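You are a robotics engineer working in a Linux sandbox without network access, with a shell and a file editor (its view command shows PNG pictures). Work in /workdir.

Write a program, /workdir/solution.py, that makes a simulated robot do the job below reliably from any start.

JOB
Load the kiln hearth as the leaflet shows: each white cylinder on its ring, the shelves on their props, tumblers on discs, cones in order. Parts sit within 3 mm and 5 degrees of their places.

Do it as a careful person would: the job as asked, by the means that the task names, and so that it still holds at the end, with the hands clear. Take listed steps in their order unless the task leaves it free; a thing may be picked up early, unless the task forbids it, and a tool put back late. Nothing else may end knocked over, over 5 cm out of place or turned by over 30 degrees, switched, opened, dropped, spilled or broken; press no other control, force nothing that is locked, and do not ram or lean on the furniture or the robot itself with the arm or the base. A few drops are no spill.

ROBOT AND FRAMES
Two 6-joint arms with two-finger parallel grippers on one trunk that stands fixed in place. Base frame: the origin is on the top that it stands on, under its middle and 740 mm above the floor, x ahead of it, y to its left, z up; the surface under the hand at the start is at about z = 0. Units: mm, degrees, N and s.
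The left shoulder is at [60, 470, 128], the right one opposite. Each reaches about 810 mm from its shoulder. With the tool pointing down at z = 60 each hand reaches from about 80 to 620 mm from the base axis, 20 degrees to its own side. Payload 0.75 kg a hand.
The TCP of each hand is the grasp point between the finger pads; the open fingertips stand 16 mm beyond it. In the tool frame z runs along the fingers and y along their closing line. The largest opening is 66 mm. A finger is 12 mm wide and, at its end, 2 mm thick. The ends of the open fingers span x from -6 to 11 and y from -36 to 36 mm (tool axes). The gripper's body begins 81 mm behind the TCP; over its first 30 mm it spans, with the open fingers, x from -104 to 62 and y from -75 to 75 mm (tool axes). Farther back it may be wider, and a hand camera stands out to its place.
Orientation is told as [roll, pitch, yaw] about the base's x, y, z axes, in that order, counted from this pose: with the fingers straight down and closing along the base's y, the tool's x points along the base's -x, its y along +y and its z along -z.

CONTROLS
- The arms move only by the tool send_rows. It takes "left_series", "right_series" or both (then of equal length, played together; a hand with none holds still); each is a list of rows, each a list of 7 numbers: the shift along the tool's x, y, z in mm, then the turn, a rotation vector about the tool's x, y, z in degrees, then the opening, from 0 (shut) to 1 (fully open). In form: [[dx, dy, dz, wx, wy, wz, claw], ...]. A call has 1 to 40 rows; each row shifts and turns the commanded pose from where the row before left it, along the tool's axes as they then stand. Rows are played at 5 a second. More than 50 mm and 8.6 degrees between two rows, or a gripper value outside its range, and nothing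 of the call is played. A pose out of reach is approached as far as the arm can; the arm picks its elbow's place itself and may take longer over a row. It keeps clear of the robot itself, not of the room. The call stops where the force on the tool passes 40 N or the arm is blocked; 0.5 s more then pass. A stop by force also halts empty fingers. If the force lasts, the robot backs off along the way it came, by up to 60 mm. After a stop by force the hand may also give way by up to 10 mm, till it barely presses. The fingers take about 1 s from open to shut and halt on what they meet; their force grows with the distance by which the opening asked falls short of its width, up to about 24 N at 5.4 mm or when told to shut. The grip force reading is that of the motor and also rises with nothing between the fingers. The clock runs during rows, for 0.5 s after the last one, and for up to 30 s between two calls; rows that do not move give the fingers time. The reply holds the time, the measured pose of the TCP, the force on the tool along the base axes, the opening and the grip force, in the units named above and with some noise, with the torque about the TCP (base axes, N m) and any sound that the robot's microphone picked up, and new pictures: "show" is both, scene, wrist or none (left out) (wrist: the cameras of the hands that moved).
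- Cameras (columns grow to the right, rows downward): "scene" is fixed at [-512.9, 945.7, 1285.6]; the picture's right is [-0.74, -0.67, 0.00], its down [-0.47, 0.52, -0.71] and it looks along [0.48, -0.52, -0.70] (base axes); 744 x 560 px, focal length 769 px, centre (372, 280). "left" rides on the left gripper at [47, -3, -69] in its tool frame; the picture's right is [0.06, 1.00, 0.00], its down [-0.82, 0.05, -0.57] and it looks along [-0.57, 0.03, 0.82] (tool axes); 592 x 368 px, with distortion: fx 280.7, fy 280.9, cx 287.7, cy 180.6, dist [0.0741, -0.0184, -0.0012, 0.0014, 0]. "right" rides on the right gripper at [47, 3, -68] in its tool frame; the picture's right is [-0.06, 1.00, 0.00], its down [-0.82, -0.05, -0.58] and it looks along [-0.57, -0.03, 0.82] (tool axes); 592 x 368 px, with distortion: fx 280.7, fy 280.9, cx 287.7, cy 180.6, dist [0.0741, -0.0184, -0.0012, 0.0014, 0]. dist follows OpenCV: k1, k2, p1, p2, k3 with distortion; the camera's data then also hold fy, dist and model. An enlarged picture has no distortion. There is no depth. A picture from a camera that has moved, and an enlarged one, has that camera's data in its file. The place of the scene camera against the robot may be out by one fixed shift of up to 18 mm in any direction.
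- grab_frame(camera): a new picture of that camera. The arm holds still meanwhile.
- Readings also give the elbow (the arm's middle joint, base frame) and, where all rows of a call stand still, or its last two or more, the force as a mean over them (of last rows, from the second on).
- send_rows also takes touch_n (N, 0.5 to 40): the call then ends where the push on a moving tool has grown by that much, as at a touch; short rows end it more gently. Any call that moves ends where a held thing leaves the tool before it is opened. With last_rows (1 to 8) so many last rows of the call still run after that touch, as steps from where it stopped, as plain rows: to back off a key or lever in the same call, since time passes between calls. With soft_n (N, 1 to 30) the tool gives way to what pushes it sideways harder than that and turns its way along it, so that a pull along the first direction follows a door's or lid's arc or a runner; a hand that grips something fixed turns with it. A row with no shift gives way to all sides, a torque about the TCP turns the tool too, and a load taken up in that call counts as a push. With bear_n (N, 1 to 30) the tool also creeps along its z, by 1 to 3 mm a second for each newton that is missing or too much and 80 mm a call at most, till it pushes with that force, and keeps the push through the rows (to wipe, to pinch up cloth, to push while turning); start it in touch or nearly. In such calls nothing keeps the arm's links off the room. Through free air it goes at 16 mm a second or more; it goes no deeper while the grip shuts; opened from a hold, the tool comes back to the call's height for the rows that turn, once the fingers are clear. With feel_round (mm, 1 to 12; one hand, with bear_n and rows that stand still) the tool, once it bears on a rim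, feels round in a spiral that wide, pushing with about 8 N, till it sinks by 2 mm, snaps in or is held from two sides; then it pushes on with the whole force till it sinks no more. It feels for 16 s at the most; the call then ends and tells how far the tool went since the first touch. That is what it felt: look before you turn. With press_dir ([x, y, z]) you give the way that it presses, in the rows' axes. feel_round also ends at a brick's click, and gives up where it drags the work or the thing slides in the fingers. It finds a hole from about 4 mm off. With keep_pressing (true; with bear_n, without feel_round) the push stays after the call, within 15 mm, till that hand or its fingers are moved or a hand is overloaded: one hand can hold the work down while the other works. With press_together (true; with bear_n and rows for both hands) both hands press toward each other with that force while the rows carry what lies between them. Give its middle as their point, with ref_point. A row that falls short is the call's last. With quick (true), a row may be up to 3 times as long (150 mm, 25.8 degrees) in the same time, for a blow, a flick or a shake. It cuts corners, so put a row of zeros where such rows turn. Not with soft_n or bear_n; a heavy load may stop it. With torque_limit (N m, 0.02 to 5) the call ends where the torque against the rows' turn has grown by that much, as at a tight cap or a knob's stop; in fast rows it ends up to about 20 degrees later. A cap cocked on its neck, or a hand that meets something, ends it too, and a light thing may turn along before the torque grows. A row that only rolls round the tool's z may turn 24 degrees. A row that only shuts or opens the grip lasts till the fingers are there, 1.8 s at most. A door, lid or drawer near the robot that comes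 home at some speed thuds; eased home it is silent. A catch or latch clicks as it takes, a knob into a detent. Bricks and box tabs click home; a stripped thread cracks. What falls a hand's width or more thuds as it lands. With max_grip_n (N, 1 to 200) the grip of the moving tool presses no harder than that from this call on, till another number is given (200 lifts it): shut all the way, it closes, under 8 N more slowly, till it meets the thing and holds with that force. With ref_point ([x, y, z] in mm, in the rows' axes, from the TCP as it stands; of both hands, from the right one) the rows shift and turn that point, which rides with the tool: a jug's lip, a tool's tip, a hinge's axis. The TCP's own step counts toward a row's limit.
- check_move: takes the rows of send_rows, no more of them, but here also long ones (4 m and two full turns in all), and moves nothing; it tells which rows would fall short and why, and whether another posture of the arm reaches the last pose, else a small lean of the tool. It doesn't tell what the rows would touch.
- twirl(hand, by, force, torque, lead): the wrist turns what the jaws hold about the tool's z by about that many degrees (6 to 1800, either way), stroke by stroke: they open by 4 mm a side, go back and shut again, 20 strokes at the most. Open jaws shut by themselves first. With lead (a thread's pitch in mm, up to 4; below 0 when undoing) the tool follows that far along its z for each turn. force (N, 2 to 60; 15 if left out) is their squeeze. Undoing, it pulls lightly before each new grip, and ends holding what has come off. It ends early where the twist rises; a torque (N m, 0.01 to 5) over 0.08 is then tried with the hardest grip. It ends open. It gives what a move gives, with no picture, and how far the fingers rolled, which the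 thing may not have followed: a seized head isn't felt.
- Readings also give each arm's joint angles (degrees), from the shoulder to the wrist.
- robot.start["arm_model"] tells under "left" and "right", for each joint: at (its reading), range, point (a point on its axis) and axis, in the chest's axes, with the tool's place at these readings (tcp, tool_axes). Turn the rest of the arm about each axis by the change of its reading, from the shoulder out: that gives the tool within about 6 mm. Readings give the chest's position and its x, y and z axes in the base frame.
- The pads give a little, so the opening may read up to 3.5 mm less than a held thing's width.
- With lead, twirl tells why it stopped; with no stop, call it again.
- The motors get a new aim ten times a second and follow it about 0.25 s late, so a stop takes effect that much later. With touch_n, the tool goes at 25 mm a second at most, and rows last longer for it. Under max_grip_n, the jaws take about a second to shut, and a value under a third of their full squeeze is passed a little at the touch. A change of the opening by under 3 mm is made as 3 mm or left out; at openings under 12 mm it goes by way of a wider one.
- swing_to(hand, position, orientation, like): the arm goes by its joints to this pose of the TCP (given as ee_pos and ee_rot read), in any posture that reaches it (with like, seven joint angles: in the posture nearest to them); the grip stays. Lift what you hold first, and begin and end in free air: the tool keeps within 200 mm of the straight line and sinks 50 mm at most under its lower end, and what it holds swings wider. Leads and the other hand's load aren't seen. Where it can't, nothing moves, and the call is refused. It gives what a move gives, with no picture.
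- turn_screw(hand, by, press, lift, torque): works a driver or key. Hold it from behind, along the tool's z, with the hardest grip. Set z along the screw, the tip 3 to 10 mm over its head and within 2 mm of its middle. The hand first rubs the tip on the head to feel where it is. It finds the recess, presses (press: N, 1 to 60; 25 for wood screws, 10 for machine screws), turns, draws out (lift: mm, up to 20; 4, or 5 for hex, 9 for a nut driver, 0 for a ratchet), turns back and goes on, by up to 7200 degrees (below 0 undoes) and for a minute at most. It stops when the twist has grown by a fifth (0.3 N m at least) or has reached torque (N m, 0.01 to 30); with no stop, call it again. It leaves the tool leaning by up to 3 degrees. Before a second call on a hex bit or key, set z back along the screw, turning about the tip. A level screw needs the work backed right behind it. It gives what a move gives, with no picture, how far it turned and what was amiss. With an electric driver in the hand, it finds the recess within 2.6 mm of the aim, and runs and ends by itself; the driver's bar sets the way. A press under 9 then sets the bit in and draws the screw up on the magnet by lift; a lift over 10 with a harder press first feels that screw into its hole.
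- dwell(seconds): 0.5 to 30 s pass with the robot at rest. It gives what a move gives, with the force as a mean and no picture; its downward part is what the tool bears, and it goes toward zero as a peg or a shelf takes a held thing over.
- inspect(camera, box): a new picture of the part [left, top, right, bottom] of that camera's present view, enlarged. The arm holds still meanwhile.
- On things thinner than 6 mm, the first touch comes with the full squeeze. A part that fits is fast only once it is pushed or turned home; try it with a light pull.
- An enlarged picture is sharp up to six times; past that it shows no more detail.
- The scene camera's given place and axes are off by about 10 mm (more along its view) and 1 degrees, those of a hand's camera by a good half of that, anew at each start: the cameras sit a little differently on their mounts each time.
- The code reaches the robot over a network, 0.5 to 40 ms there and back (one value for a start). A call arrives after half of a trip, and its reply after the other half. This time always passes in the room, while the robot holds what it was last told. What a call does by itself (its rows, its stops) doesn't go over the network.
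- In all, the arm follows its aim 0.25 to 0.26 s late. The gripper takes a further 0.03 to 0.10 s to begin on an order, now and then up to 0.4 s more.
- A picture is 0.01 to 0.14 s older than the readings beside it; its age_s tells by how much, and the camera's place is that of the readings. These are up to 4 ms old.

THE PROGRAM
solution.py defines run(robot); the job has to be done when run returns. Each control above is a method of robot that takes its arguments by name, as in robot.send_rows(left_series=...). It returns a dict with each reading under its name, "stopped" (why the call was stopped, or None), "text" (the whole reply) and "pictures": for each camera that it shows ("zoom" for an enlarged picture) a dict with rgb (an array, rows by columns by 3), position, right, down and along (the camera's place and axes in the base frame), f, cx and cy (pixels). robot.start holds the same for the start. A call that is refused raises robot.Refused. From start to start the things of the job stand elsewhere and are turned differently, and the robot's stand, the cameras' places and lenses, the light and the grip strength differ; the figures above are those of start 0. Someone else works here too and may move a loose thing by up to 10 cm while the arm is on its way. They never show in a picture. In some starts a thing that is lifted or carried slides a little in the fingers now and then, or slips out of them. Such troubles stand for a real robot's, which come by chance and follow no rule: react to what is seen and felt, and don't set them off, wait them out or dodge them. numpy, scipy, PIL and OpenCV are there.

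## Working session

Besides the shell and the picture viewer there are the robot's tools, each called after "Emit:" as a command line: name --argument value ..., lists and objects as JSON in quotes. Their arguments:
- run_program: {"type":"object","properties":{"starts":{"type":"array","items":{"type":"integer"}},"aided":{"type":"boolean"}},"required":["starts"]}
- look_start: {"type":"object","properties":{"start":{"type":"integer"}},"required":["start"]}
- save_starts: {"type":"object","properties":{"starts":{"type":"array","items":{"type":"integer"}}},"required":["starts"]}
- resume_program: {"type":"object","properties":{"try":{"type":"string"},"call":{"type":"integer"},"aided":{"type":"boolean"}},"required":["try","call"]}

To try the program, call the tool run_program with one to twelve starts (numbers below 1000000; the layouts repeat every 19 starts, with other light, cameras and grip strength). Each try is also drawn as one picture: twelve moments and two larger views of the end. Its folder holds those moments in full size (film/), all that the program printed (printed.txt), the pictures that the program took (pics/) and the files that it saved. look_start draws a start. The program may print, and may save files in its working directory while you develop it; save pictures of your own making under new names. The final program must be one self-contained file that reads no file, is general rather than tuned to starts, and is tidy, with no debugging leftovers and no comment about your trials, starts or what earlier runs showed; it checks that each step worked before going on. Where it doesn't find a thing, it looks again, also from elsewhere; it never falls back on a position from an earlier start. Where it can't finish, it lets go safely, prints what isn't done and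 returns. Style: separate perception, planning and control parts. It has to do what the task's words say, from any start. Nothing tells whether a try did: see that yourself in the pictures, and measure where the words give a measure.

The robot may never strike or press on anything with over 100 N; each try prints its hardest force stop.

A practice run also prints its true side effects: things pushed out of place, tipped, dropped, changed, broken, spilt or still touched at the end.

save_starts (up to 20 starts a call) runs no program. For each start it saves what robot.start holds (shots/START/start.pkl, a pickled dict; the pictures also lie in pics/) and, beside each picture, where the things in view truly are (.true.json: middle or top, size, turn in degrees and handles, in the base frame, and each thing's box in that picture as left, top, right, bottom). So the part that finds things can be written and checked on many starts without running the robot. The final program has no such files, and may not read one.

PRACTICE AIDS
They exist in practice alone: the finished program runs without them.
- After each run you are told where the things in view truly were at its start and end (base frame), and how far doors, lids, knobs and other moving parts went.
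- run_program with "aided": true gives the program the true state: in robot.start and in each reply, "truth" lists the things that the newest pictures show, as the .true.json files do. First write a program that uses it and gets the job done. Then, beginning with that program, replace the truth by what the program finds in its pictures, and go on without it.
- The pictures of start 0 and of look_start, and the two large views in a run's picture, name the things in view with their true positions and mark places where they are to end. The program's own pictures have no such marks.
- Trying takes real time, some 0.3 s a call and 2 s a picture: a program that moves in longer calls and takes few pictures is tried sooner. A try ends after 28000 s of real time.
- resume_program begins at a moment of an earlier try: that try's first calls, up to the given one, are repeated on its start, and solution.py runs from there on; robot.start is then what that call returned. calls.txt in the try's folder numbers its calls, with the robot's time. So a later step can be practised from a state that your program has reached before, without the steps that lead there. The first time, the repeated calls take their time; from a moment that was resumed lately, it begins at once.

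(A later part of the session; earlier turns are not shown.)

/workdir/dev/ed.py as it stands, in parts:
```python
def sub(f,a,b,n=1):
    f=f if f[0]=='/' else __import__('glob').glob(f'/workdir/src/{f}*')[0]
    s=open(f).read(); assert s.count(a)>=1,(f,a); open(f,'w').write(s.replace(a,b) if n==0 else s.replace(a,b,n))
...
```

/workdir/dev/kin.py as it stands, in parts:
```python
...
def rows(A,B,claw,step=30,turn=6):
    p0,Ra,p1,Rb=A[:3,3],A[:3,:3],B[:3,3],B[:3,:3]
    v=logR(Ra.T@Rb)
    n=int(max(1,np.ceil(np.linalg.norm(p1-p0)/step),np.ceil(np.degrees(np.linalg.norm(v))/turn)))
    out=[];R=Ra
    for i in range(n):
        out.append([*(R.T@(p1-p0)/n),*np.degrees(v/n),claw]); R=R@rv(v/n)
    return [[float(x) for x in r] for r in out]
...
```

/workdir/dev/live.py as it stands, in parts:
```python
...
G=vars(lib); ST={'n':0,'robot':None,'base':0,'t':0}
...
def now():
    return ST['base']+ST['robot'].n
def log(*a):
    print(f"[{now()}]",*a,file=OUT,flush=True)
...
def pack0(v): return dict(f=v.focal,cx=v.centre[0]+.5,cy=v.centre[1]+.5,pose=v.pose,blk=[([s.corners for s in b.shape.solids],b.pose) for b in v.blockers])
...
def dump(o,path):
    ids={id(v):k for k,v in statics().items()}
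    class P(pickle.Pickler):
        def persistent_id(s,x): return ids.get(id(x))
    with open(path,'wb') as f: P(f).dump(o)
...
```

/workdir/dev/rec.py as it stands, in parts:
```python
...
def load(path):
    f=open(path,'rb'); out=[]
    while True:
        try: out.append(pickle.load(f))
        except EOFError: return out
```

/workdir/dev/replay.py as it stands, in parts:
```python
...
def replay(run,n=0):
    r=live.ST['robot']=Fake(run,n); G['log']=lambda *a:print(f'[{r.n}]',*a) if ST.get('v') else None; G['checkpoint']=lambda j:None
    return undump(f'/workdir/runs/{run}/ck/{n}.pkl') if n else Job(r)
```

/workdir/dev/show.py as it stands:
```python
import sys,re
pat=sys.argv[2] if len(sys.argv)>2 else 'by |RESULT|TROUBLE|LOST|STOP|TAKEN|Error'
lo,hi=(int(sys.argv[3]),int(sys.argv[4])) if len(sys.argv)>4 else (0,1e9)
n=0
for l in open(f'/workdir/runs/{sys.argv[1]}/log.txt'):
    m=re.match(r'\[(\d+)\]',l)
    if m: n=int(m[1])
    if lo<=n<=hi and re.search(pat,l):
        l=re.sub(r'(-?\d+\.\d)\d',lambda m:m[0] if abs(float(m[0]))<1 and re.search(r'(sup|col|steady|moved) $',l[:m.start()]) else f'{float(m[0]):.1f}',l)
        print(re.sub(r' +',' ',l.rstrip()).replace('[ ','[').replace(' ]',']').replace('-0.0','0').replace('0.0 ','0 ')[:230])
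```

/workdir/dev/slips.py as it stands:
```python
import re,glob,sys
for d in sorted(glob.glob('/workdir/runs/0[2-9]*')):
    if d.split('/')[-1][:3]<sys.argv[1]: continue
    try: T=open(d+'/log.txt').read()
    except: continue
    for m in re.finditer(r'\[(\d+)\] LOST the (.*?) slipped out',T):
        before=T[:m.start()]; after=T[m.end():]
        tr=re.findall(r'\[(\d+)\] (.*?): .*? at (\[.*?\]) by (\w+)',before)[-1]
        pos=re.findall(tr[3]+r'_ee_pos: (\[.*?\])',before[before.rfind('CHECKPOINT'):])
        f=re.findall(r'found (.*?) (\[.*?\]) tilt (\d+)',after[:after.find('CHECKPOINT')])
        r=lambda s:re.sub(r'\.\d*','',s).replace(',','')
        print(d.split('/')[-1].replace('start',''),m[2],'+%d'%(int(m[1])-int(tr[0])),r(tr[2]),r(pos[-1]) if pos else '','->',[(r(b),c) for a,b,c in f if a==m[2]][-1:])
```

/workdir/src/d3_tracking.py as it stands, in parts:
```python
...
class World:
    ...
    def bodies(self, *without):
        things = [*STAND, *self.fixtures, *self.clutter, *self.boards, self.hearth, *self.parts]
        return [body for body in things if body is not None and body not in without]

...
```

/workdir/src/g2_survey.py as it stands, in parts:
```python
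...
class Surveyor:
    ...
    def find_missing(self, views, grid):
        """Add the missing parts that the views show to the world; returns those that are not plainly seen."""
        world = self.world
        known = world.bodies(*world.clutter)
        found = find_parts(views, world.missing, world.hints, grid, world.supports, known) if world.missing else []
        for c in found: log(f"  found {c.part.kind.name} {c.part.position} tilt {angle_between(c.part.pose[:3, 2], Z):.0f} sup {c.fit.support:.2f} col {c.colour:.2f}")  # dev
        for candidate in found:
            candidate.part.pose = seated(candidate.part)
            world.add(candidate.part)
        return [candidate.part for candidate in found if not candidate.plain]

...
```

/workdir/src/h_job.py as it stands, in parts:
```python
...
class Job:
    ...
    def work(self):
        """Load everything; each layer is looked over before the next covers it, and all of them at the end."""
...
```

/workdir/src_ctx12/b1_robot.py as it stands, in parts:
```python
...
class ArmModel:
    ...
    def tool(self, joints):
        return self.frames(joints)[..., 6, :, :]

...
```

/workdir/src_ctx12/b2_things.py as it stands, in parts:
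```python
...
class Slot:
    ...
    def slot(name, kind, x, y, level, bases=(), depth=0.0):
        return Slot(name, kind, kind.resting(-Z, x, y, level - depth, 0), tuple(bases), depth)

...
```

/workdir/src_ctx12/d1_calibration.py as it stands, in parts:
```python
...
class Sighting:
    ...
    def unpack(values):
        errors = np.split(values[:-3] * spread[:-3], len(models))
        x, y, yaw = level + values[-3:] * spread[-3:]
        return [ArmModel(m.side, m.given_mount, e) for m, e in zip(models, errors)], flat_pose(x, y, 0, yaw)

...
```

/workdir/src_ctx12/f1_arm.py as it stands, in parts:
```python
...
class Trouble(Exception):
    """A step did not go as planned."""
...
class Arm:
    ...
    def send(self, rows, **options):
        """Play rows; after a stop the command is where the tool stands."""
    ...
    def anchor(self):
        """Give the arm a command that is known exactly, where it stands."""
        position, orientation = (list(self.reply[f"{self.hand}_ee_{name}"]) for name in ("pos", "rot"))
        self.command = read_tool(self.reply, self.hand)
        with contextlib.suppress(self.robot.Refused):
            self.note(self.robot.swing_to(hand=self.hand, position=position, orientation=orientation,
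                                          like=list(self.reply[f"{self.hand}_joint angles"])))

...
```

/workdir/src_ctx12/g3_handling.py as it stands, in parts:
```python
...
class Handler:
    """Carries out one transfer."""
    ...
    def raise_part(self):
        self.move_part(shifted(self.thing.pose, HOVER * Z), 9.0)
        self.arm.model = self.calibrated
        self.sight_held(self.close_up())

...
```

```bash
cd /workdir; cat src/d3_tracking.py src/f1_arm.py
```

```text
# ======================================================================================================
# Perception: what is known of the table, and keeping it up to date
# ======================================================================================================

UNSURVEYED = Body(solids_shape(block((-100, -900, 0), (900, 900, 110)), block((500, -350, 0), (900, 350, 330)),
                               block((660, -900, 0), (900, 900, 1200)), block((-600, 582, 0), (900, 900, 1200)),
                               block((-600, -900, 0), (900, -582, 1200))), np.eye(4))


def nearest_symmetry(kind, pose, other):
    """Of the poses that look the same as the first, the one that is turned least from the other."""
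    poses = pose @ kind.symmetries
    best = poses[np.einsum("kij,ij->k", poses[:, :3, :3], other[:3, :3]).argmax()]
    return best if kind.turns else best @ flat_pose(0, 0, 0, yaw_of(inverse(best) @ other))


def seated(thing, slight=2.2):
    """A resting part's pose, rid of the slight tilt and the slight gap to a level that only measuring gave it."""
    pose, axis = thing.pose, thing.pose[:3, 2] * np.sign(thing.pose[2, 2])
    if angle_between(axis, Z) < (6.0 if thing.kind is SHELF else slight):
        pose = motion(np.append(np.zeros(3), unit(cross(axis, Z)) * angle_between(axis, Z)), thing.position) @ pose
    gap = min(LEVELS[thing.kind] - transform(pose, thing.shape.corners)[:, 2].min(), key=abs)
    return shifted(pose, gap * Z) if abs(gap) < 4.6 else pose


def misplacement(thing, target):
    """How far a part is from a pose: in mm and in degrees."""
    twist = twist_between(nearest_symmetry(thing.kind, target, thing.pose), thing.pose)
    return np.linalg.norm(twist[:3]), np.linalg.norm(twist[3:])


class World:
    """The fixtures, the parts whose places are known, and which of those are loaded."""

    def __init__(self):
        self.hearth = self.table = None
        self.boards, self.fixtures, self.clutter = [], [UNSURVEYED], []
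        self.parts, self.loaded, self.forgotten = [], {}, []

    def bodies(self, *without):
        things = [*STAND, *self.fixtures, *self.clutter, *self.boards, self.hearth, *self.parts]
        return [body for body in things if body is not None and body not in without]

    @property
    def load(self):
        """The hearth, and the loaded parts whose bases are loaded too."""
        return [self.hearth, *(thing for slot, thing in self.loaded.items() if self.loaded.keys() >= {*slot.bases})]

    @property
    def footing(self):
        """The hearth, and the loaded parts that stand right on it."""
        return [self.hearth, *(thing for slot, thing in self.loaded.items() if not slot.bases)]

    @property
    def loose(self):
        return [thing for thing in self.parts if thing not in self.loaded.values()]

    @property
    def supports(self):
        return [*self.boards, *(body for body in self.load if body.shape in (HEARTH, SHELF.shape))]

    @property
    def missing(self):
        counts = {kind: count - sum(thing.kind is kind for thing in self.parts) for kind, count in COUNTS.items()}
        return {kind: count for kind, count in counts.items() if count}

    @property
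    def hints(self):
        """The missing parts, as they were last seen."""
        return [thing for thing in self.forgotten[-8:] if thing.kind in self.missing]

    def riders(self, thing):
        """The loaded parts that stay in a part while it is set right."""
        return [other for other in self.loaded.values() if thing.kind is PLAQUE and other.kind in CONES]

    def places(self, slot):
        """A slot's pose on the hearth, and on the part that it rests on as that truly lies; a socket has only that."""
        on_hearth = self.hearth.pose @ slot.pose
        if len(slot.bases) != 1 or slot.bases[0] not in self.loaded:
            return on_hearth, on_hearth
        base = slot.bases[0]
        on_base = nearest_symmetry(base.kind, self.loaded[base].pose, on_hearth) @ inverse(base.pose) @ slot.pose
        return on_base if slot.depth else on_hearth, on_base

    def target(self, slot):
        return blend(*self.places(slot), 0.5)

    def error(self, slot, thing):
        """The largest share of the tolerance by which a part, or a socket in it, is off a place of the slot."""
        errors = [misplacement(thing, place) / TOLERANCE for place in self.places(slot)]
        if slot.kind in CONES and angle_between(thing.pose[:3, 2], Z) < 0.1:
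            return np.max(errors) / 2.5   # upright on its socket's floor, it has less play than the cameras can tell
        if slot.kind is PLAQUE:
            sockets = np.outer(SOCKETS, Y)
            offsets = transform(thing.pose, sockets) - transform(self.hearth.pose @ slot.pose, sockets)
            errors += [[(np.linalg.norm(offsets, axis=1).max() + SOCKET_PLAY) / TOLERANCE[0], 0]]
        return np.max(errors)

    def trim_clutter(self, margin):
        """Take in the clutter's outlines, which are drawn generously."""
        for body in self.clutter:
            solid = body.shape.solids[0]
            shares = np.maximum(1 - 2 * margin / np.ptp(solid.corners, axis=0), 0.3)
            body.shape = solids_shape(Solid(solid.centre + shares * (solid.corners - solid.centre)))

    def add(self, thing):
        """Note a part, which may have been taken for clutter so far."""
        self.parts.append(thing)
        self.clutter = [body for body in self.clutter if thing.distance(body.shape.solids[0].centre[None])[0] > 10]

    def count_loaded(self, slot, thing):
        self.loaded[slot] = thing
        if slot.kind in CONES:
            thing.pose = nearest_symmetry(thing.kind, self.target(slot), thing.pose)

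    def unload(self, thing):
        self.loaded = {slot: other for slot, other in self.loaded.items() if other is not thing}

    def forget(self, thing):
        self.unload(thing)
        self.parts.remove(thing)
        self.forgotten.append(thing)


def tool_spread(tool, spread):
    """The covariance of a twist whose standard deviations are given along a tool's axes."""
    axes = np.kron(np.eye(2), tool[:3, :3])
    return axes @ np.diag(np.square(spread)) @ axes.T


def fit_held(views, thing, tool, first_grip, others):
    """Fit a part in the fingers: as it lay before, unless it has clearly slid, swung or rolled between them."""
    pivot = transform(tool, PADS)

    def fit_from(twist, spread, reach):
        start = motion(twist, pivot)
        fit = register(views, [Body(thing.shape, start @ thing.pose)], pivot, tool_spread(tool, spread), reach, others)
        fit.shift = fit.shift @ start
        return fit

    loose, slides = (3, 0.7, 3, 1.5, 6, 3), [np.zeros(3), 8 * Z, 16 * Z, 8 * X, -8 * X]
    steady = fit_from(np.zeros(6), (0.03,) * 6, 0.0)
    fits = [fit_from(np.zeros(6), loose, reach) for reach in (1.5, 4.0)]
    fits.append(fit_from(twist_between(np.eye(4), tool @ inverse(thing.pose @ first_grip), pivot), loose, 1.5))
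    if thing.kind in CONES:
        fits += [fit_from(np.append(np.zeros(3), roll * thing.pose[:3, 2]), (2, 2, 2, 6, 6, 6), 3.0)
                 for roll in (0, 30, -30)]
    for swings in ((0,), (12, -12), (25, -25), (45, -45), (70, -70)):
        if max(fit.support for fit in [steady, *fits]) < 0.55:
            fits += [fit_from(np.append(tool[:3, :3] @ slide, tool[:3, 1] * swing), loose, 6.0)
                     for slide in slides for swing in swings]
    moved = max(fits, key=lambda fit: fit.evidence * fit.support ** 2)
    clearly = moved.merit > steady.merit + 3 + 0.12 * steady.expected and moved.support > steady.support + 0.08
    log(f"   held steady {steady.support:.2f}/{steady.evidence:.0f} moved {moved.support:.2f}/{moved.evidence:.0f}", twist_between(np.eye(4), inverse(tool) @ moved.shift @ tool, 9 * Z), "TAKEN" if clearly else "")  # dev
    return moved if clearly else steady


def doubt(fit, spread):
    """The covariance that a fit leaves of a prior one, with a floor for the errors of the models."""
    return np.linalg.inv(fit.information + np.linalg.inv(spread)) + np.diag(np.repeat([0.25, 0.1], 3) ** 2)


def line_up(views, bodies, pivot, spread, reach, others):
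    """Correct the pose of a camera by its views of bodies whose places are known."""
    fit = register(views, bodies, pivot, spread, reach, others)
    if fit.support < 0.45:
        fit.shift, fit.information = np.eye(4), np.zeros((6, 6))
    for view in views:
        view.move(inverse(fit.shift) @ view.pose)
    return fit


def fit_resting(views, thing, others, reach):
    """Fit a part at rest: as it is thought to lie, unless it fits as well upright, or clearly better otherwise."""
    def fit_from(pose, reach, sink, lean):
        spread = (5, 5, sink, lean, lean, 8)
        fit = register(views, [Body(thing.shape, pose)], thing.position, spread, reach, others, play=0.25)
        fit.shift = fit.shift @ pose @ inverse(thing.pose)
        return fit

    tilt = angle_between(thing.pose[:3, 2] * np.sign(thing.pose[2, 2]), Z)
    lean = 0.15 if tilt < 0.5 else 1.0
    best = fit_from(thing.pose, 1.5, 1.0, lean)
    trials = [(thing.pose, 4.0, 1.0, lean, 0.02), (thing.pose, reach, 1.0, lean, 0.05),
              (thing.pose, reach, 3.0, 6.0, 0.14)]
    if 0.5 < tilt < 15:
        trials.append((seated(thing, 15), reach, 1.0, 0.15, -0.02))
    trials += [(twin.pose, 3.0, 1.0, 1.0, 0.05) for twin in twins(thing, others)]
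    for *start, margin in trials:
        fit = fit_from(*start)
        if fit.merit > best.merit + margin * best.expected:
            best = fit
    return best


def still_there(views, thing, others):
    """Whether the views leave it likely that a part is at its place; the first view, if clear, refines the place."""
    fits = [register([view], [thing], thing.position, (4, 4, 1.5, 1, 1, 4), 7.0, others, play=0.5) for view in views]
    log(f"     near {thing.kind.name}", *[f"{f.support:.2f}/{f.expected:.0f} {twist_between(thing.pose, f.shift @ thing.pose)[:3]}" for f in fits])  # dev
    if fits[0].support > 0.66 and fits[0].evidence > 50:
        thing.pose = seated(part(thing.kind, fits[0].shift @ thing.pose))
    telling = [fit for fit in fits if fit.expected > 30]
    return not telling or max(fit.support for fit in telling) > 0.35


def measure_loaded(views, world, slot):
    """Measure a loaded part anew, if the views show enough of it; returns its error, infinite if it is gone."""
    thing = world.loaded[slot]
    others = world.bodies(thing)
    views, pose = showing(views, thing, others), thing.pose
    fit = fit_resting(views, thing, others, 6.0)
    if fit.support < 0.7:
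        placed = part(thing.kind, nearest_symmetry(thing.kind, world.target(slot), pose))
        second = fit_resting(views, placed, others, 6.0)
        if second.merit > fit.merit + 0.03 * fit.expected:
            fit, pose = second, placed.pose
    log(f"  check {slot.name} {world.error(slot, part(thing.kind, seated(part(thing.kind, fit.shift @ pose)))):.2f} sup {fit.support:.2f}/{fit.expected:.0f}")  # dev
    if fit.expected > 65:
        if fit.support < 0.43:
            return np.inf
        thing.pose = seated(part(thing.kind, fit.shift @ pose))
    return world.error(slot, thing)


# ======================================================================================================
# Control: one arm
# ======================================================================================================

class Trouble(Exception):
    """A step did not go as planned."""


class Lost(Trouble):
    """A part is not where it should be; it is likely near a spot."""

    def __init__(self, message, near):
        super().__init__(message)
        self.near = near


class Shifted(Trouble):
    """The hearth is not where it should be."""


def read_tool(reply, hand):
    rotation = Rotation.from_euler("xyz", reply[f"{hand}_ee_rot"], degrees=True).as_matrix()
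    return make_pose(rotation @ np.diag([-1.0, 1.0, -1.0]), reply[f"{hand}_ee_pos"])


def rows_between(start, end):
    """Shifts and turns, along the tool's axes and within a row's limits, that lead from one pose to another."""
    twist = twist_between(start, end)
    count = int(max(np.linalg.norm(twist[:3]) / 48, np.linalg.norm(twist[3:]) / 8.3)) + 1
    poses = [blend(start, end, i / count) for i in range(count + 1)]
    steps = [inverse(a) @ b for a, b in zip(poses, poses[1:])]
    return [[*step[:3, 3].tolist(), *turn_vector(step[:3, :3]).tolist()] for step in steps]


class Arm:
    """An arm's readings and motions.

    Each joint sags under its command and stops short of it by its friction. So the command leads by the sag
    and, while the joint is to turn, by the friction's band. Both are learnt from every free motion.
    """

    BAND = np.array([0.1, 0.9, 0.4, 0.07, 0.1, 0.1])
    NEGLIGIBLE = np.array([0.05, 0.08, 0.12, 0.08, 0.08, 0.2])

    def __init__(self, robot, hand):
        self.robot, self.hand, self.side = robot, hand, SIDES[hand]
        self.command = read_tool(robot.start, hand)
        mount = inverse(self.command) @ camera_pose(robot.start["pictures"][hand])
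        drawn = CAMERA_PLACE * [1, self.side, 1]
        if np.linalg.norm(mount[:3, 3] - drawn) < 3:   # the difference is only the reading's error
            mount[:3, 3] = drawn
        self.model = ArmModel(self.side, mount)
        self.sag, self.band = np.array([0, -1.0, -0.35, 0, -0.1, 0]), self.BAND
        self.asked_opening, self.bias = WIDEST, np.zeros(6)
        self.note(robot.start)

    def note_camera(self, picture):
        """The camera's pose is the finer reading; the tool's readings are made to agree with it."""
        tool = camera_pose(picture) @ inverse(self.model.given_mount)
        self.joints, self.bias = solve_joints(self.side, tool), twist_between(read_tool(self.reply, self.hand), tool)

    def note(self, reply):
        tool = read_tool(reply, self.hand)
        self.joints = solve_joints(self.side, motion(self.bias, tool[:3, 3]) @ tool)
        self.opening = reply[f"{self.hand}_finger_gap"]
        self.force = np.array(reply[f"{self.hand}_wrist_force"])
        self.reply = reply

    @property
    def tool(self):
        return self.model.tool(self.joints)

    @property
    def holding(self):
        return self.asked_opening == 0 and self.opening > 1.5

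    def bodies(self):
        return arm_bodies(self.model.frames(self.joints), self.opening)

    def send(self, rows, **options):
        """Play rows; after a stop the command is where the tool stands."""
        for first in range(0, len(rows), 40):
            series = [[*row, self.asked_opening / WIDEST] for row in rows[first:first + 40]]
            try:
                reply = self.robot.send_rows(**{f"{self.hand}_series": series}, show="none", **options)
            except self.robot.Refused as refusal:
                self.anchor()
                raise Trouble(f"the {self.hand} arm refused a motion") from refusal
            self.note(reply)
            if reply["stopped"] or "short" in reply["text"]:
                self.command = read_tool(reply, self.hand)
                log("STOP", reply["text"])  # dev
                raise Trouble(f"the {self.hand} arm stopped: {reply['stopped'] or 'a row fell short'}")

    def play(self, waypoints, free=True):
        """Lead the joints through the waypoints, one for each row, and leave them at rest within their bands."""
        trail = np.vstack([[self.joints] * 3, waypoints])
        ways = np.clip((trail[3:] - trail[:-3]) / self.NEGLIGIBLE, -1, 1) ** 3
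        leads = np.vstack([ways, ways[-1], np.zeros(6)]) * self.band + self.sag
        rows = []
        for command in link_frames(self.side, np.vstack([waypoints, [waypoints[-1]] * 2]) + leads)[:, 6]:
            rows += rows_between(self.command, command)
            self.command = command
        self.send(rows)
        trace(self, trail, ways, free)  # dev
        if free:
            short, far = waypoints[-1] - self.joints, np.abs(trail[-1] - trail[0]).max() > 12
            self.sag = self.sag + (0.9 if far else 0.45) * np.abs(ways[-1]) * short
            self.band = np.clip(self.band + (not far) * 0.15 * ways[-1] * short, 0.5 * self.BAND, 1.6 * self.BAND)

    def follow(self, path, stride=40.0, free=True):
        """Go along a path of joint angles."""
        self.play(paced(self.side, np.vstack([self.joints, path]), stride), free)

    def glide(self, tool, stride=8.0, free=True):
        """Go in a straight line to a pose of the tool."""
        path = self.model.joints(straight_line(self.tool, tool))
        if np.isnan(path).any():
            raise Trouble(f"the {self.hand} arm can't reach that far")
        self.follow(path[1:], stride, free)

    def back_off(self, shift):
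        """Go by a shift, or by as much of it as can be reached."""
        path = self.model.joints(straight_line(self.tool, shifted(self.tool, shift)))[1:]
        path = path[np.cumsum(np.isnan(path[:, 0])) == 0]
        if len(path):
            self.follow(path, 10.0, free=False)

    def settle(self, tool, within=0.6):
        """Bring the tool, which is already near, precisely to a pose; give up rather than push ever harder."""
        made_up = 0.0
        for _ in range(7):
            miss = np.linalg.norm(twist_between(self.tool, tool) * [1, 1, 0.7, 0.8, 0.8, 0.8])
            if miss < within or made_up > 9:
                break
            self.glide(tool, 5.0)
            within, made_up = 1.12 * within, made_up + miss
        log(f"   settled after {_}", twist_between(tool, self.tool))  # dev

    def anchor(self):
        """Give the arm a command that is known exactly, where it stands."""
        position, orientation = (list(self.reply[f"{self.hand}_ee_{name}"]) for name in ("pos", "rot"))
        self.command = read_tool(self.reply, self.hand)
        with contextlib.suppress(self.robot.Refused):
            self.note(self.robot.swing_to(hand=self.hand, position=position, orientation=orientation,
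                                          like=list(self.reply[f"{self.hand}_joint angles"])))

    def set_fingers(self, opening, force=FIRM):
        """Open or shut the fingers while the arm holds still."""
        self.asked_opening = float(np.clip(opening, 0, WIDEST))
        self.send([[0.0] * 6] * 3, max_grip_n=float(force))
```

```bash
cd /workdir; cat dev/live.py dev/full_stub.py dev/rec.py dev/replay.py dev/ck.py dev/ed.py; sed -n 1,80p dev/lib.py
```

```text
"""dev hooks for live runs: log, snap, checkpoint, resume"""
import lib,os,io,traceback,resource
from lib import *
from rec import Rec
G=vars(lib); ST={'n':0,'robot':None,'base':0,'t':0}
OUT=open('log.txt','a')
def now():
    return ST['base']+ST['robot'].n
def log(*a):
    print(f"[{now()}]",*a,file=OUT,flush=True)
os.makedirs('snap',exist_ok=True)
def snap(name,views,bodies,others=()):
    for i,v in enumerate(views):
        cv2.imwrite(f'snap/{now():04d}_{name}{i}.jpg',draw(v,bodies,others),[1,80])
    nm={id(v):k for k,v in statics().items()}
    pk=lambda B:[(nm.get(id(b.shape)) or [s.corners for s in b.shape.solids],b.pose) for b in B]
    pickle.dump(dict(views=[{**pack0(v),'rgb':cv2.imencode('.jpg',v.rgb,[1,96,cv2.IMWRITE_JPEG_SAMPLING_FACTOR,cv2.IMWRITE_JPEG_SAMPLING_FACTOR_444])[1]} for v in views],bodies=pk(bodies),others=pk(others)),open(f'snap/{now():04d}_{name}.pkl','wb'))
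def pack0(v): return dict(f=v.focal,cx=v.centre[0]+.5,cy=v.centre[1]+.5,pose=v.pose,blk=[([s.corners for s in b.shape.solids],b.pose) for b in v.blockers])
def statics():
    d={}
    for k,v in G.items():
        if isinstance(v,(Shape,Kind,Body)): d[k]=v
    for i,s in enumerate(PLAN): d[f'slot{i}']=s
    for k in KINDS: d['shape '+k.name]=k.shape
    for k,v in BOARDS.items(): d[f'board{k}']=v
    d['robot']=ST['robot']
    return d
def dump(o,path):
    ids={id(v):k for k,v in statics().items()}
    class P(pickle.Pickler):
        def persistent_id(s,x): return ids.get(id(x))
    with open(path,'wb') as f: P(f).dump(o)
def undump(path):
    d=statics()
    class U(pickle.Unpickler):
        def persistent_load(s,k): return d[k]
    return U(open(path,'rb')).load()
def checkpoint(job):
    if now()>ST.get('cap',2100) or len(job.planner.failures)>12: raise RuntimeError('dev cap')
    os.makedirs('ck',exist_ok=True); dump(job,f'ck/{now()}.pkl'); a=job.cell.arms
    log(f"CHECKPOINT t={max(x.reply['time_s'] for x in a):.0f} cpu={time.process_time():.0f} mem={resource.getrusage(0).ru_maxrss//1000}")
def probe(h,goal,label):
    if not ST.get('probe'): return
    m=h.arm.model; t0=h.arm.tool; V=h.look_over_load(goal); t=part(h.thing.kind,h.thing.pose); top=transform(goal,Z*t.shape.corners[:,2].max())
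    out=[]
    for lean in (0.05,3):
        f=register(V[:1],[t],top,(3,3,3,lean,lean,2),2.5,h.others); out+=[twist_between(nearest_symmetry(t.kind,goal,t.pose),f.shift@t.pose,top),f'{f.support:.2f}']
    log('   PROBE',label,'top',*out,'tool',twist_between(goal@h.grip,t0)[:3],h.arm.force); snap(label,V,[Body(t.shape,f.shift@t.pose)],h.others); h.arm.model=m
TR=open('trace.pkl','ab')
def trace(arm,trail,ways,free):
    pickle.dump(dict(n=now(),side=arm.side,start=trail[0],goal=trail[-1],rows=len(trail)-3,way=ways[-1],sag=arm.sag,band=arm.band,end=arm.joints,free=free,hold=arm.holding,t=arm.reply['time_s']),TR); TR.flush()
G.update(trace=trace,probe=probe,log=log,snap=snap,checkpoint=checkpoint)
def begin(robot):
    r=Rec(robot,ST.get("keep",False)); ST['robot']=r
    if robot.start['time_s']>1:
        resume=[l.strip() for l in open('/workdir/resume.txt') if l.split('/')[-3].split('_')[1]==os.getcwd().split('/')[-1].split('_')[1]][-1]; log('RESUME',resume)
        ST['base']=int(os.path.basename(resume)[:-4]); return undump(resume)
    return Job(r)
import sys; sys.path.insert(0,'/workdir/dev')
from live import *
def run(robot):
    job=begin(robot)
    try:
        if job.world.table is None: job.prepare()
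        job.work()
    except Exception:
        log(traceback.format_exc()); print(traceback.format_exc()[-200:])
    job.withdraw(); dump(job,'end.pkl')
    log('END',len(job.world.loaded),f"t={max(x.reply['time_s'] for x in job.cell.arms):.0f} cpu={time.process_time():.0f} mem={resource.getrusage(0).ru_maxrss//1000}")
    print('loaded',len(job.world.loaded))
"""records every call (without pictures) to calls.pkl (streamed)"""
import pickle,time,numpy as np
def slim(r):
    return {**r,'text':'','pictures':{k:{a:b for a,b in p.items() if a!='rgb'} for k,p in r.get('pictures',{}).items()}}
class Rec:
    def __init__(s,robot,keep=True):
        s.r=robot; s.start=robot.start; s.Refused=robot.Refused; s.f=open('calls.pkl','wb'); s.n=0
        pickle.dump(('start',{},slim(robot.start)),s.f)
    def __getattr__(s,name):
        def call(**kw):
            s.n+=1
            try: r=getattr(s.r,name)(**kw)
            except s.Refused as e:
                pickle.dump((name,kw,'REFUSED '+str(e)),s.f); s.f.flush(); raise
            pickle.dump((name,kw,slim(r)),s.f); s.f.flush()
            return r
        return call
def load(path):
    f=open(path,'rb'); out=[]
    while True:
        try: out.append(pickle.load(f))
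        except EOFError: return out
"""offline replay of a run's recorded replies: job=replay(run, n) (n=0: from the start; else from checkpoint n)"""
from ck import *
import rec,glob
class Fake:
    class Refused(Exception): pass
    def __init__(s,run,n):
        s.d=f'/workdir/runs/{run}'; s.C=rec.load(s.d+'/calls.pkl'); s.n=n
        zs=sorted(glob.glob(s.d+'/pics/*_zoom.png'),key=lambda f:int(os.path.basename(f).split('_')[0])); s.z=dict(zip([i for i,c in enumerate(s.C) if c[0]=='inspect'],zs)); s.start=s.reply(0)
    def reply(s,n):
        r=dict(s.C[n][2]); r['pictures']={k:{**p,'rgb':cv2.imread(s.z[n] if n else f'{s.d}/pics/000_{k}.png')[...,::-1].copy()} for k,p in r['pictures'].items()}; return r
    def __getattr__(s,name):
        def call(**kw):
            s.n+=1
            assert s.C[s.n][0]==name,f'diverged at {s.n}: {s.C[s.n][0]} vs {name}'
            return s.reply(s.n)
        return call
def replay(run,n=0):
    r=live.ST['robot']=Fake(run,n); G['log']=lambda *a:print(f'[{r.n}]',*a) if ST.get('v') else None; G['checkpoint']=lambda j:None
    return undump(f'/workdir/runs/{run}/ck/{n}.pkl') if n else Job(r)
"""offline access to checkpoints: job=ck('023_start21',1196)"""
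import os,sys; sys.path.insert(0,'/workdir/dev'); os.makedirs('/tmp/ck',exist_ok=True); os.chdir('/tmp/ck')
import live
from live import *
def ck(run,n):
    live.ST['robot']=type('R',(),{'n':0})()
    return undump(f'/workdir/runs/{run}/ck/{n}.pkl')
def sub(f,a,b,n=1):
    f=f if f[0]=='/' else __import__('glob').glob(f'/workdir/src/{f}*')[0]
    s=open(f).read(); assert s.count(a)>=1,(f,a); open(f,'w').write(s.replace(a,b) if n==0 else s.replace(a,b,n))
def between(f,a,b,new):
    """replace from the start of a up to (not including) b; b=None: to the end"""
    f=f if f[0]=='/' else __import__('glob').glob(f'/workdir/src/{f}*')[0]
    s=open(f).read(); i=s.index(a); j=len(s) if b is None else s.index(b,i+1); open(f,'w').write(s[:i]+new+s[j:])
import glob,pickle,sys,time
for _f in sorted(glob.glob('/workdir/src/*.py')):
    exec(compile(open(_f).read(),_f,'exec'),globals())
from mont import mont
np.set_printoptions(precision=2,suppress=True,linewidth=180)
def undist(p):
    if 'dist' not in p: return p
    K=np.array([[p['f'],0,p['cx']-.5],[0,p['fy'],p['cy']-.5],[0,0,1]]);K2=K.copy();K2[1,1]=p['f']
    return {**p,'rgb':cv2.undistort(p['rgb'],K,np.array(p['dist']),None,K2)}
def draw(view,bodies,others=(),col=(0,0,255),im=None,k=1):
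    if im is None: im=cv2.resize(view.rgb[:,:,::-1],None,fx=k,fy=k,interpolation=cv2.INTER_CUBIC)
    if not bodies: return im
    e=visible_edges(view,bodies,others)
    for u,w in zip(view.project(e.points)[0],e.weights):
        u=(u+.5)*k-.5
        cv2.circle(im,(int(u[0]*16),int(u[1]*16)),14,col if w>0.4 else (255,0,255),-1,cv2.LINE_AA,4)
    return im
def pack(v):
    return dict(rgb=cv2.imencode('.png',v.rgb)[1],f=v.focal,cx=v.centre[0]+.5,cy=v.centre[1]+.5,pose=v.pose,blk=[([s.corners for s in b.shape.solids],b.pose) for b in v.blockers])
_SC={}
def _sol(c):
    k=c.tobytes()
    if k not in _SC: _SC[k]=Solid(c)
    return _SC[k]
def unpack(d):
    return View({**d,'rgb':cv2.imdecode(d['rgb'],1)},d['pose'],[Body(solids_shape(*map(_sol,cs)),p) for cs,p in d['blk']])
def ortho(views,x0,x1,y0,y1,z,k=2.0,grid=50):
    """top view: up = +x, left = +y; median of views"""
    xs=x1-(np.arange(int((x1-x0)*k))+.5)/k; ys=y1-(np.arange(int((y1-y0)*k))+.5)/k
    P=np.stack(np.broadcast_arrays(xs[:,None],ys[None],z),-1).astype(np.float32); A=0;W=1e-6
    for v in views:
        u,d=v.project(P); u=u.astype(np.float32)
        im=cv2.remap(v.rgb,u,None,cv2.INTER_LINEAR).astype(np.float32)
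        cl=cv2.resize(v.clear,tuple(v.size),interpolation=cv2.INTER_NEAREST)
        ok=(cv2.remap(cl,u,None,cv2.INTER_LINEAR)>.99)&(d>30); w=(ok*np.abs(unit(P-v.eye)[...,2])**8)[...,None]; A=A+im*w; W=W+w
    import warnings; warnings.simplefilter('ignore')
    im=(A/W).astype(np.uint8)[:,:,::-1].copy()
    if grid:
        for x in range(int(np.ceil(x0/grid))*grid,int(x1),grid):
            r=int((x1-x)*k); im[r:r+1,::4]=(255,0,0); cv2.putText(im,str(x),(0,r),0,.4,(255,0,0))
        for y in range(int(np.ceil(y0/grid))*grid,int(y1),grid):
            c=int((y1-y)*k); im[::4,c:c+1]=(255,0,0); cv2.putText(im,str(y),(c,10),0,.4,(255,0,0))
    return im
def log(*a): pass

def named():
    d={k:v for k,v in globals().items() if isinstance(v,Shape)}
    d.update({'shape '+k.name:k.shape for k in KINDS}); d.update({f'board{k}':v for k,v in BOARDS.items()}); return d
def load_snap(path):
    D=pickle.load(open(path,'rb')); N=named(); K={id(k.shape):k for k in KINDS}
    def body(n,p):
        sh=N[n] if isinstance(n,str) else solids_shape(*map(_sol,n))
        return part(K[id(sh)],p) if id(sh) in K else Body(sh,p)
    return [unpack(v) for v in D['views']],[body(*b) for b in D['bodies']],[body(*b) for b in D['others']]
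```

```bash
cd /workdir; python dev/slips.py 028 | cut -c1-220; sed -n 95,174p src/d1_calibration.py
```

```text
028_58 green tumbler +14 [ 342 -351   35  ] [346 -351 101] -> [('[ 343 -352   35]', '1')]
028_58 plaque +15 [ 250 -348   16  ] [250 -341 71] -> [('[ 252 -347   16  ]', '1')]
028_69 prop +13 [157 366  37 ] [167 366 116] -> [('[157 366  37]', '0')]
029_63 pink cone +168 [ 104 -164   30  ] [332 79 161] -> [('[332  72 143]', '92')]
030_66 shelf +13 [370 227  22  ] [372 226 76] -> [('[372 227  20 ]', '1')]
033_86 prop +14 [199 125  37 ] [198 128 123] -> [('[198 127   38]', '0')]
033_86 plaque +19 [ 240  -136   16  ] [244 -132 57] -> [('[ 240 -138   15]', '1')]
034_100 prop +12 [166 243  13 ] [167 237 75] -> [('[168 244  16]', '92')]
034_113 plaque +19 [ 361 -478    7  ] [404 -397 111] -> [('[ 372 -451     6]', '0')]
035_100 prop +11 [197 536  37 ] [202 540 123] -> [('[297 152  61]', '93')]
036_133 medium cylinder +20 [ 206 -457   27  ] [208 -464 106] -> [('[ 237 -519    24]', '87')]
036_133 shelf +15 [460 330  22  ] [465 324 85] -> [('[461 329  23]', '2')]
036_133 disc +16 [ 383 -137   13  ] [367 -136 194] -> [('[ 346 -154   13]', '1')]
036_133 disc +18 [ 346 -154   13  ] [319 -192 189] -> [('[ 327 -163   12]', '10')]
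036_150 purple cone +17 [ 331 -537    3] [373 -498 82] -> [('[ 357 -529    3]', '93')]
036_150 purple cone +14 [ 357 -529    3] [368 -539 26] -> [('[ 370 -534    4]', '93')]
036_150 purple cone +13 [ 405  -495   12] [402 -511 60] -> [('[ 405 -501   12]', '93')]
037_154 shelf +17 [366 326  22  ] [332 328 166] -> [('[347 329  21]', '179')]
037_161 prop +17 [293 266  46 ] [345 99 181] -> [('[225 646  23]', '90')]
    found = [(np.eye(4), 0.0)]
    for row, column in best_ratings(ratings, offsets, 6, 14):
        pose = shifted(poses[row], offsets[column])
        fit = register([view], [Body(HEARTH, pose)], pose[:3, 3], (20, 20, 15, 2, 2, 4), 9, others)
        found.append((fit.shift @ pose, fit.support * min(1.0, fit.evidence / 200)))
    return max(found, key=lambda entry: entry[1])


@dataclass
class Sighting:
    """Where a camera was in the hearth's frame, and the whitening of that measure's error about the hearth."""
    camera: np.ndarray
    whitening: np.ndarray
    joints: np.ndarray = None


def sight_hearth(view, hearth, others=()):
    """Measure the camera against the hearth; the view's own pose may be off by several degrees."""
    sweep = itertools.product(np.arange(-8, 8.1), np.arange(-8, 8.1), (-6, -3, 0, 3, 6))
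    shifts = np.array([motion(np.concatenate([[0, 0, 0], view.pose[:3, :3] @ v]), view.eye) for v in sweep])
    step = np.linalg.norm(view.eye - hearth.position) * np.radians(0.9)
    ratings = rate_poses(view, hearth.shape.thinned(300), shifts @ hearth.pose, np.zeros((1, 3)), step)[:, 0]

    def best_from(starts, reach):
        return max((register([view], [hearth], hearth.position, (40, 40, 40, 5, 5, 5), reach, others, start)
                    for start in starts), key=lambda f: f.evidence)

    fit = best_from(shifts[np.argsort(-ratings)[:4]], 1.6 * step)
    if fit.evidence > 100:   # a slightly wrong tilt can fit nearly as well as the right one
        covariance = np.linalg.inv(fit.information)
        tilts = [sign * covariance[axis] / covariance[axis, axis] ** 0.5 for axis in (3, 4) for sign in (12, -12)]
        fit = best_from([fit.shift, *(motion(tilt, hearth.position) @ fit.shift for tilt in tilts)], 0.1 * step)
    if fit.support < 0.55 or fit.evidence < 200:
        return None
    covariance = np.linalg.inv(fit.information) + np.diag([0.15] * 3 + [0.05] * 3) ** 2
    return Sighting(inverse(fit.shift @ hearth.pose) @ view.pose, np.linalg.cholesky(np.linalg.inv(covariance)).T)


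def calibrate(models, sightings, hearth_pose):
    """The arm models and the hearth's level pose that explain each arm's sightings best."""
    level = np.array([*hearth_pose[:2, 3], yaw_of(hearth_pose)])
    spread = np.concatenate([ArmModel.SPREAD] * len(models) + [[60, 60, 6]])

    def unpack(values):
        errors = np.split(values[:-3] * spread[:-3], len(models))
        x, y, yaw = level + values[-3:] * spread[-3:]
        return [ArmModel(m.side, m.given_mount, e) for m, e in zip(models, errors)], flat_pose(x, y, 0, yaw)

    def misses(values):
        trial_models, hearth = unpack(values)
        rows = []
        for model, seen in zip(trial_models, sightings):
            cameras = model.camera(np.reshape([s.joints for s in seen], (-1, 6)))
            rows += [s.whitening @ twist_between(camera, hearth @ s.camera, hearth[:3, 3])
                     for camera, s in zip(cameras, seen)]
        return np.array(rows)

    values = np.concatenate([m.errors for m in models] + [np.zeros(3)]) / spread
    trust = np.ones((sum(map(len, sightings)), 1))
    for power in (0.5, 0.5, 0.5, 1, 1):
        now = misses(values)
        jacobian = np.array([((misses(values + 1e-3 * axis) - now) * 1e3 * trust).ravel()
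                             for axis in np.eye(len(values))]).T
        step = np.linalg.solve(jacobian.T @ jacobian + np.eye(len(values)),
                               -jacobian.T @ (now * trust).ravel() - values)
        values = values + step
        trust = (1 + (misses(values) ** 2).mean(1, keepdims=True) / 4) ** -power
    return unpack(values)


def place_scene_camera(camera, sighting, hearth):
    """The scene camera's pose, from its sighting of the hearth and from where it is said to be."""
    seen = hearth.pose @ sighting.camera

    def misses(twist):
        pose = motion(twist, camera.given[:3, 3]) @ camera.given
        return np.concatenate([sighting.whitening @ twist_between(pose, seen, hearth.position),
                               twist / [15, 15, 15, 1.2, 1.2, 1.2]])

    return motion(least_squares(misses, np.zeros(6), diff_step=1e-4).x, camera.given[:3, 3]) @ camera.given
```

```bash
cd /workdir; python dev/show.py 037_start161 'TROUBLE|LOST|found|prop:|NOTE|STOP|held|gap' 250 520 | cut -c1-200
```

```text
[251] held steady 0.95/92 moved 0.95/92 [0 0 0 -0.1 0 0]
[255] held steady 0.67/64 moved 0.94/90 [0.1 0.2 0.2 0.3 0.2 0.1] TAKEN
[263] held steady 0.90/77 moved 0.94/80 [0 0.1 0.1 0.1 0.2 0.2]
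[268] front right prop: prop at [293.3 266.5 46.5] by left tilt 40 skew 0 cost 5.1 final True to [308.2 -147.8 78.5]
[280] gap 53.6 of 54.0 [0.7 -0.7 -0.4 -0. 0 0.3]
[283] held steady 0.95/93 moved 0.95/93 [0 0 0 0. 0 0]
[284] STOP time_s: 342.9
left_finger_gap: 0.0
right_finger_gap: 64.6
stopped in row 10 (left hand): the held thing left the tool; the commanded pose is now the measured one
[284] TROUBLE the left arm stopped: stopped in row 10 (left hand): the held thing left the tool; the commanded pose is now the measured one
[285] LOST the prop slipped out
[396] found prop [225.1 646.4 23.1] tilt 90 sup 0.55 col 0.41
[408] front right prop: prop at [271.5 138.3 46.5] by right tilt 40 skew 0 cost 9.5 final True to [308.2 -147.8 78.5]
[426] gap 53.6 of 54.0 [-0.7 -1.1 0 -0.1 0.1 0.1]
[429] held steady 0.93/102 moved 0.94/102 [0 0 0 0.1 0 0.0]
[431] held steady 0.87/95 moved 0.87/95 [0 0 0 0 0.1 0.1]
[434] held steady 0.89/94 moved 0.90/94 [0 0 0.1 0 0 0.0]
[438] held steady 0.61/66 moved 0.89/98 [0.1 0 -0.8 -0.1 -0.4 0.1] TAKEN
[449] held steady 0.50/53 moved 0.84/90 [0.2 0. -0.9 0.1 -0.1 0.2] TAKEN
[454] rear left prop: prop at [154.3 321.5 37.5] by left tilt 10 skew 0 cost 1.8 final True to [401.1 36.9 78.5]
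[464] gap 25.5 of 26.0 [-1.1 1.2 -0.2 0.1 0 -0.3]
[467] held steady 0.89/62 moved 0.89/62 [0 0 0 -0.1 0 0.0]
[469] held steady 0.86/60 moved 0.87/61 [-0.1 0 0 -0.2 -0.2 -0.]
[472] held steady 0.85/60 moved 0.86/60 [-0.1 0 0 -0.1 -0.1 0.0]
[476] held steady 0.80/57 moved 0.92/65 [0.2 -0.1 -0.2 -0.2 -0.1 0.0]
[484] held steady 0.83/57 moved 0.94/62 [0 -0.1 -0.1 0.1 -0.9 0.2]
[489] front left prop: prop at [225.1 646.4 23.1] by left tilt 41 skew 0 cost 16.7 final False to [250. 200. 46.5]
[492] TROUBLE the prop is not where it should be
[493] LOST the prop is not where it should be
[508] found prop [219.1 645.8 17.2] tilt 90 sup 0.47 col 0.52
```

```bash
cd /workdir; cp -r src src_ctx13; cat >> dev/live.py <<'EOF'

# ---- dumps of the finder's inputs, and forced drops (practice only)
def pack_view(v):
    return {**pack0(v),'neutral':v.neutral,'rgb':cv2.imencode('.jpg',v.rgb,[1,96,cv2.IMWRITE_JPEG_SAMPLING_FACTOR,cv2.IMWRITE_JPEG_SAMPLING_FACTOR_444])[1]}
def unpack_view(d):
    v=unpack(d); v.neutral=d['neutral']; return v
def truth_now():
    return getattr(ST['robot'],'truth',None)
def dump_search(name,views,world,**more):
    d=ST.get('fmdir','fm'); os.makedirs(d,exist_ok=True)
    dump(dict(views=[pack_view(v) for v in views],world=world,truth=truth_now(),**more),f'{d}/{ST["robot"].n+ST["base"]}_{name}.pkl')
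G['dump_search']=dump_search
def force_drops(p,seed):
    rng=np.random.default_rng(seed); send=Arm.send; raise_part=Handler.raise_part; D={'left':None,'n':{}}
    def raising(h):
        k=h.slot.name; D['left']=None
        if rng.random()<p and D['n'].get(k,0)<1:
            D['left']=rng.uniform(40,200) if rng.random()<0.7 else rng.uniform(200,400); D['h']=h
        return raise_part(h)
    def sending(arm,rows,**o):
        if D['left'] is not None and arm.holding and D['h'].arm is arm and D['h'].grip is not None:
            s=np.cumsum([np.linalg.norm(r[:3]) for r in rows])
            if s[-1]>D['left'] and max(np.linalg.norm(r[:3]) for r in rows)>6:
                k=int(np.searchsorted(s,D['left']))+1; D['left']=None; h=D['h']; D['n'][h.slot.name]=1
                send(arm,rows[:k],**o); arm.asked_opening=min(WIDEST,arm.opening+12); send(arm,[[0.]*6]*5,max_grip_n=200.)
                arm.anchor(); log('FORCED DROP',h.thing.kind.name,arm.tool[:3,3])
                arm.asked_opening=0; send(arm,[[0.]*6]*3,max_grip_n=200.)
                raise Trouble('forced drop')
            D['left']-=s[-1]
        return send(arm,rows,**o)
    Handler.raise_part=raising; Arm.send=sending
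EOF
python - <<'EOF'
import re
s=open('/workdir/dev/live.py').read()
s=s.replace("if now()>ST.get('cap',2100) or len(job.planner.failures)>12:","if now()>ST.get('cap',2100) or len(job.planner.failures)>ST.get('fails',12):")
open('/workdir/dev/live.py','w').write(s)
s=open('/workdir/dev/rec.py').read()
s=s.replace("s.f=open('calls.pkl','wb'); s.n=0","s.f=open('calls.pkl','wb'); s.n=0; s.truth=[]")
s=s.replace("            return r\n","            if r.get('truth'): s.truth=(s.truth+[(s.n,r['truth'])])[-12:]\n            return r\n")
open('/workdir/dev/rec.py','w').write(s)
EOF
cd dev; python - <<'EOF'
from ed import *
sub('g2',"        known = world.bodies(*world.clutter)\n","        known = world.bodies(*world.clutter)\n        if len(world.parts) > 5: dump_search('find', views, world, grid=grid[[0, -1]])  # dev\n")
EOF
cat > /workdir/dev/g1.py <<'EOF'
from replay import *
ST['v']=1; ST['fmdir']='/workdir/data/fm161'
job=replay('037_start161',268); G['snap']=lambda *a:None; G['trace']=lambda *a:None
try: job.work()
except AssertionError as e: print(e)
except IndexError as e: print('end',e)
EOF
cd /workdir/dev; python -c "
import rec
C=rec.load('/workdir/runs/037_start161/calls.pkl')
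print(C[300][2].keys()); print(C[300][2].get('truth'))
" | cut -c1-1500; timeout 550 python g1.py 2>&1 | grep -E 'found|LOST|diverged|end|Error' | head -20; ls -la /workdir/data/fm161
```

```text
dict_keys(['stopped', 'text', '4.77 times; it has an f, cx and cy of its own', 'truth', 'pictures'])
[{'name': 'kiln hearth', 'centre': [338.0, -56.0, 23.0], 'size': [254.0, 210.0, 46.0], 'yaw': -93.0, 'tilt': 0, 'foot_top_z': [0.0, 46.0]}, {'name': 'shelf prop', 'centre': [391.0, -153.0, 79.0], 'size': [26.0, 54.0, 75.0], 'yaw': -93.0, 'tilt': 0, 'foot_top_z': [41.0, 116.0]}, {'name': 'shelf prop', 'centre': [157.0, 323.0, 38.0], 'size': [26.0, 54.0, 75.0], 'yaw': 31.0, 'tilt': 0, 'foot_top_z': [0.0, 75.0]}, {'name': 'shelf prop', 'centre': [266.0, 137.0, 47.0], 'size': [26.0, 54.0, 75.0], 'yaw': -64.0, 'tilt': 0, 'foot_top_z': [9.0, 84.0]}, {'name': 'shelf prop', 'centre': [328.0, 101.0, 33.0], 'size': [26.0, 54.0, 75.0], 'yaw': -102.0, 'tilt': 86, 'foot_top_z': [5.0, 62.0]}, {'name': 'narrow porcelain cylinder', 'centre': [312.0, -14.0, 76.0], 'size': [36.0, 36.0, 60.0], 'yaw': -80.0, 'tilt': 0, 'foot_top_z': [46.0, 106.0]}, {'name': 'medium porcelain cylinder', 'centre': [307.0, -89.0, 73.0], 'size': [46.0, 46.0, 54.0], 'yaw': 40.0, 'tilt': 0, 'foot_top_z': [46.0, 100.0]}, {'name': 'wide porcelain cylinder', 'centre': [396.0, -59.0, 70.0], 'size': [56.0, 56.0, 48.0], 'yaw': -157.0, 'tilt': 0, 'foot_top_z': [46.0, 94.0]}, {'name': 'kiln shelf', 'centre': [462.0, 225.0, 22.0], 'size': [226.0, 58.0, 10.0], 'yaw': -90.0, 'tilt': 0, 'foot_top_z': [17.0, 27.0]}, {'name': 'firing disc', 'centre': [113.0, -300.0, 4.0], 'size': [52.0, 52.0, 8.0], 'yaw': -39.0, 'tilt': 0, 'foot_top_z': [0.0, 8.0]}, {'name': 'dipped tumbler', 'centre': [563.0, -334.0, 26.0], 'size': [42.0, 42.0, 52
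[285] LOST the prop slipped out
    self.send(rows)
  File "/workdir/src/f1_arm.py", line 95, in send
AttributeError: Can't get local object 'Fake.__getattr__.<locals>.call'
total 1416
drwxr-xr-x 2 agent agent    4096 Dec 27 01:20 .
drwxr-xr-x 3 agent agent    4096 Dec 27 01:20 ..
-rw-r--r-- 1 agent agent 1440566 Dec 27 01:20 304_find.pkl
```

```bash
cd /workdir/dev; sed -i "s/return getattr(ST\['robot'\],'truth',None)/return vars(ST['robot']).get('truth')/" live.py; timeout 570 python g1.py 2>&1 | grep -E 'found|LOST|diverged|end|Error' | head -20; ls -la /workdir/data/fm161
```

```text
[285] LOST the prop slipped out
[396]   found prop [225.05 646.39  23.15] tilt 90 sup 0.55 col 0.41
[493] LOST the prop is not where it should be
[508]   found prop [219.05 645.8   17.18] tilt 90 sup 0.47 col 0.52
[601]   found prop [248.3  326.04  -1.04] tilt 90 sup 0.58 col 0.92
[622]   found prop [248.21 334.68  23.19] tilt 90 sup 0.64 col 0.90
[701] LOST the prop is not where it should be
[722]   found prop [248.68 326.39  -0.93] tilt 91 sup 0.76 col 0.88
[743]   found prop [248.02 332.36  16.76] tilt 91 sup 0.54 col 0.90
[835]   found prop [249.11 326.17  -0.77] tilt 92 sup 0.57 col 0.87
[856]   found prop [244.3  334.    21.42] tilt 86 sup 0.64 col 0.90
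[948]   found prop [248.55 326.06  -1.05] tilt 91 sup 0.57 col 0.92
[969]   found prop [244.78 332.51  17.17] tilt 86 sup 0.62 col 0.90
[1041]   found prop [249.41 326.35  -0.29] tilt 92 sup 0.54 col 0.92
[1062]   found prop [245.39 329.86   9.87] tilt 86 sup 0.68 col 0.87
[1083]   found prop [245.41 329.73   9.73] tilt 86 sup 0.67 col 0.88
    raise Trouble(f"no {slot.kind.name} was found that the hands can take")
lib.Trouble: no prop was found that the hands can take
total 50060
drwxr-xr-x 2 agent agent    4096 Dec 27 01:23 .
drwxr-xr-x 3 agent agent    4096 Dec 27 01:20 ..
-rw-r--r-- 1 agent agent 5493440 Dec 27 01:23 1041_find.pkl
-rw-r--r-- 1 agent agent 1574394 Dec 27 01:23 1062_find.pkl
-rw-r--r-- 1 agent agent 1548036 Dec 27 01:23 1083_find.pkl
-rw-r--r-- 1 agent agent 1458350 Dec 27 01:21 304_find.pkl
-rw-r--r-- 1 agent agent 6705318 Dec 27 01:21 396_find.pkl
-rw-r--r-- 1 agent agent 1039638 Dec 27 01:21 508_find.pkl
-rw-r--r-- 1 agent agent 6776323 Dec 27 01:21 601_find.pkl
-rw-r--r-- 1 agent agent 1524578 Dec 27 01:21 622_find.pkl
-rw-r--r-- 1 agent agent 5500217 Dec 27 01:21 694_find.pkl
-rw-r--r-- 1 agent agent 1552356 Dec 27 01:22 722_find.pkl
-rw-r--r-- 1 agent agent 1561680 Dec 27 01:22 743_find.pkl
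-rw-r--r-- 1 agent agent 6694623 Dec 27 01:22 835_find.pkl
-rw-r--r-- 1 agent agent 1566753 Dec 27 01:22 856_find.pkl
-rw-r--r-- 1 agent agent 6680102 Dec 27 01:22 948_find.pkl
-rw-r--r-- 1 agent agent 1545477 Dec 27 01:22 969_find.pkl
```

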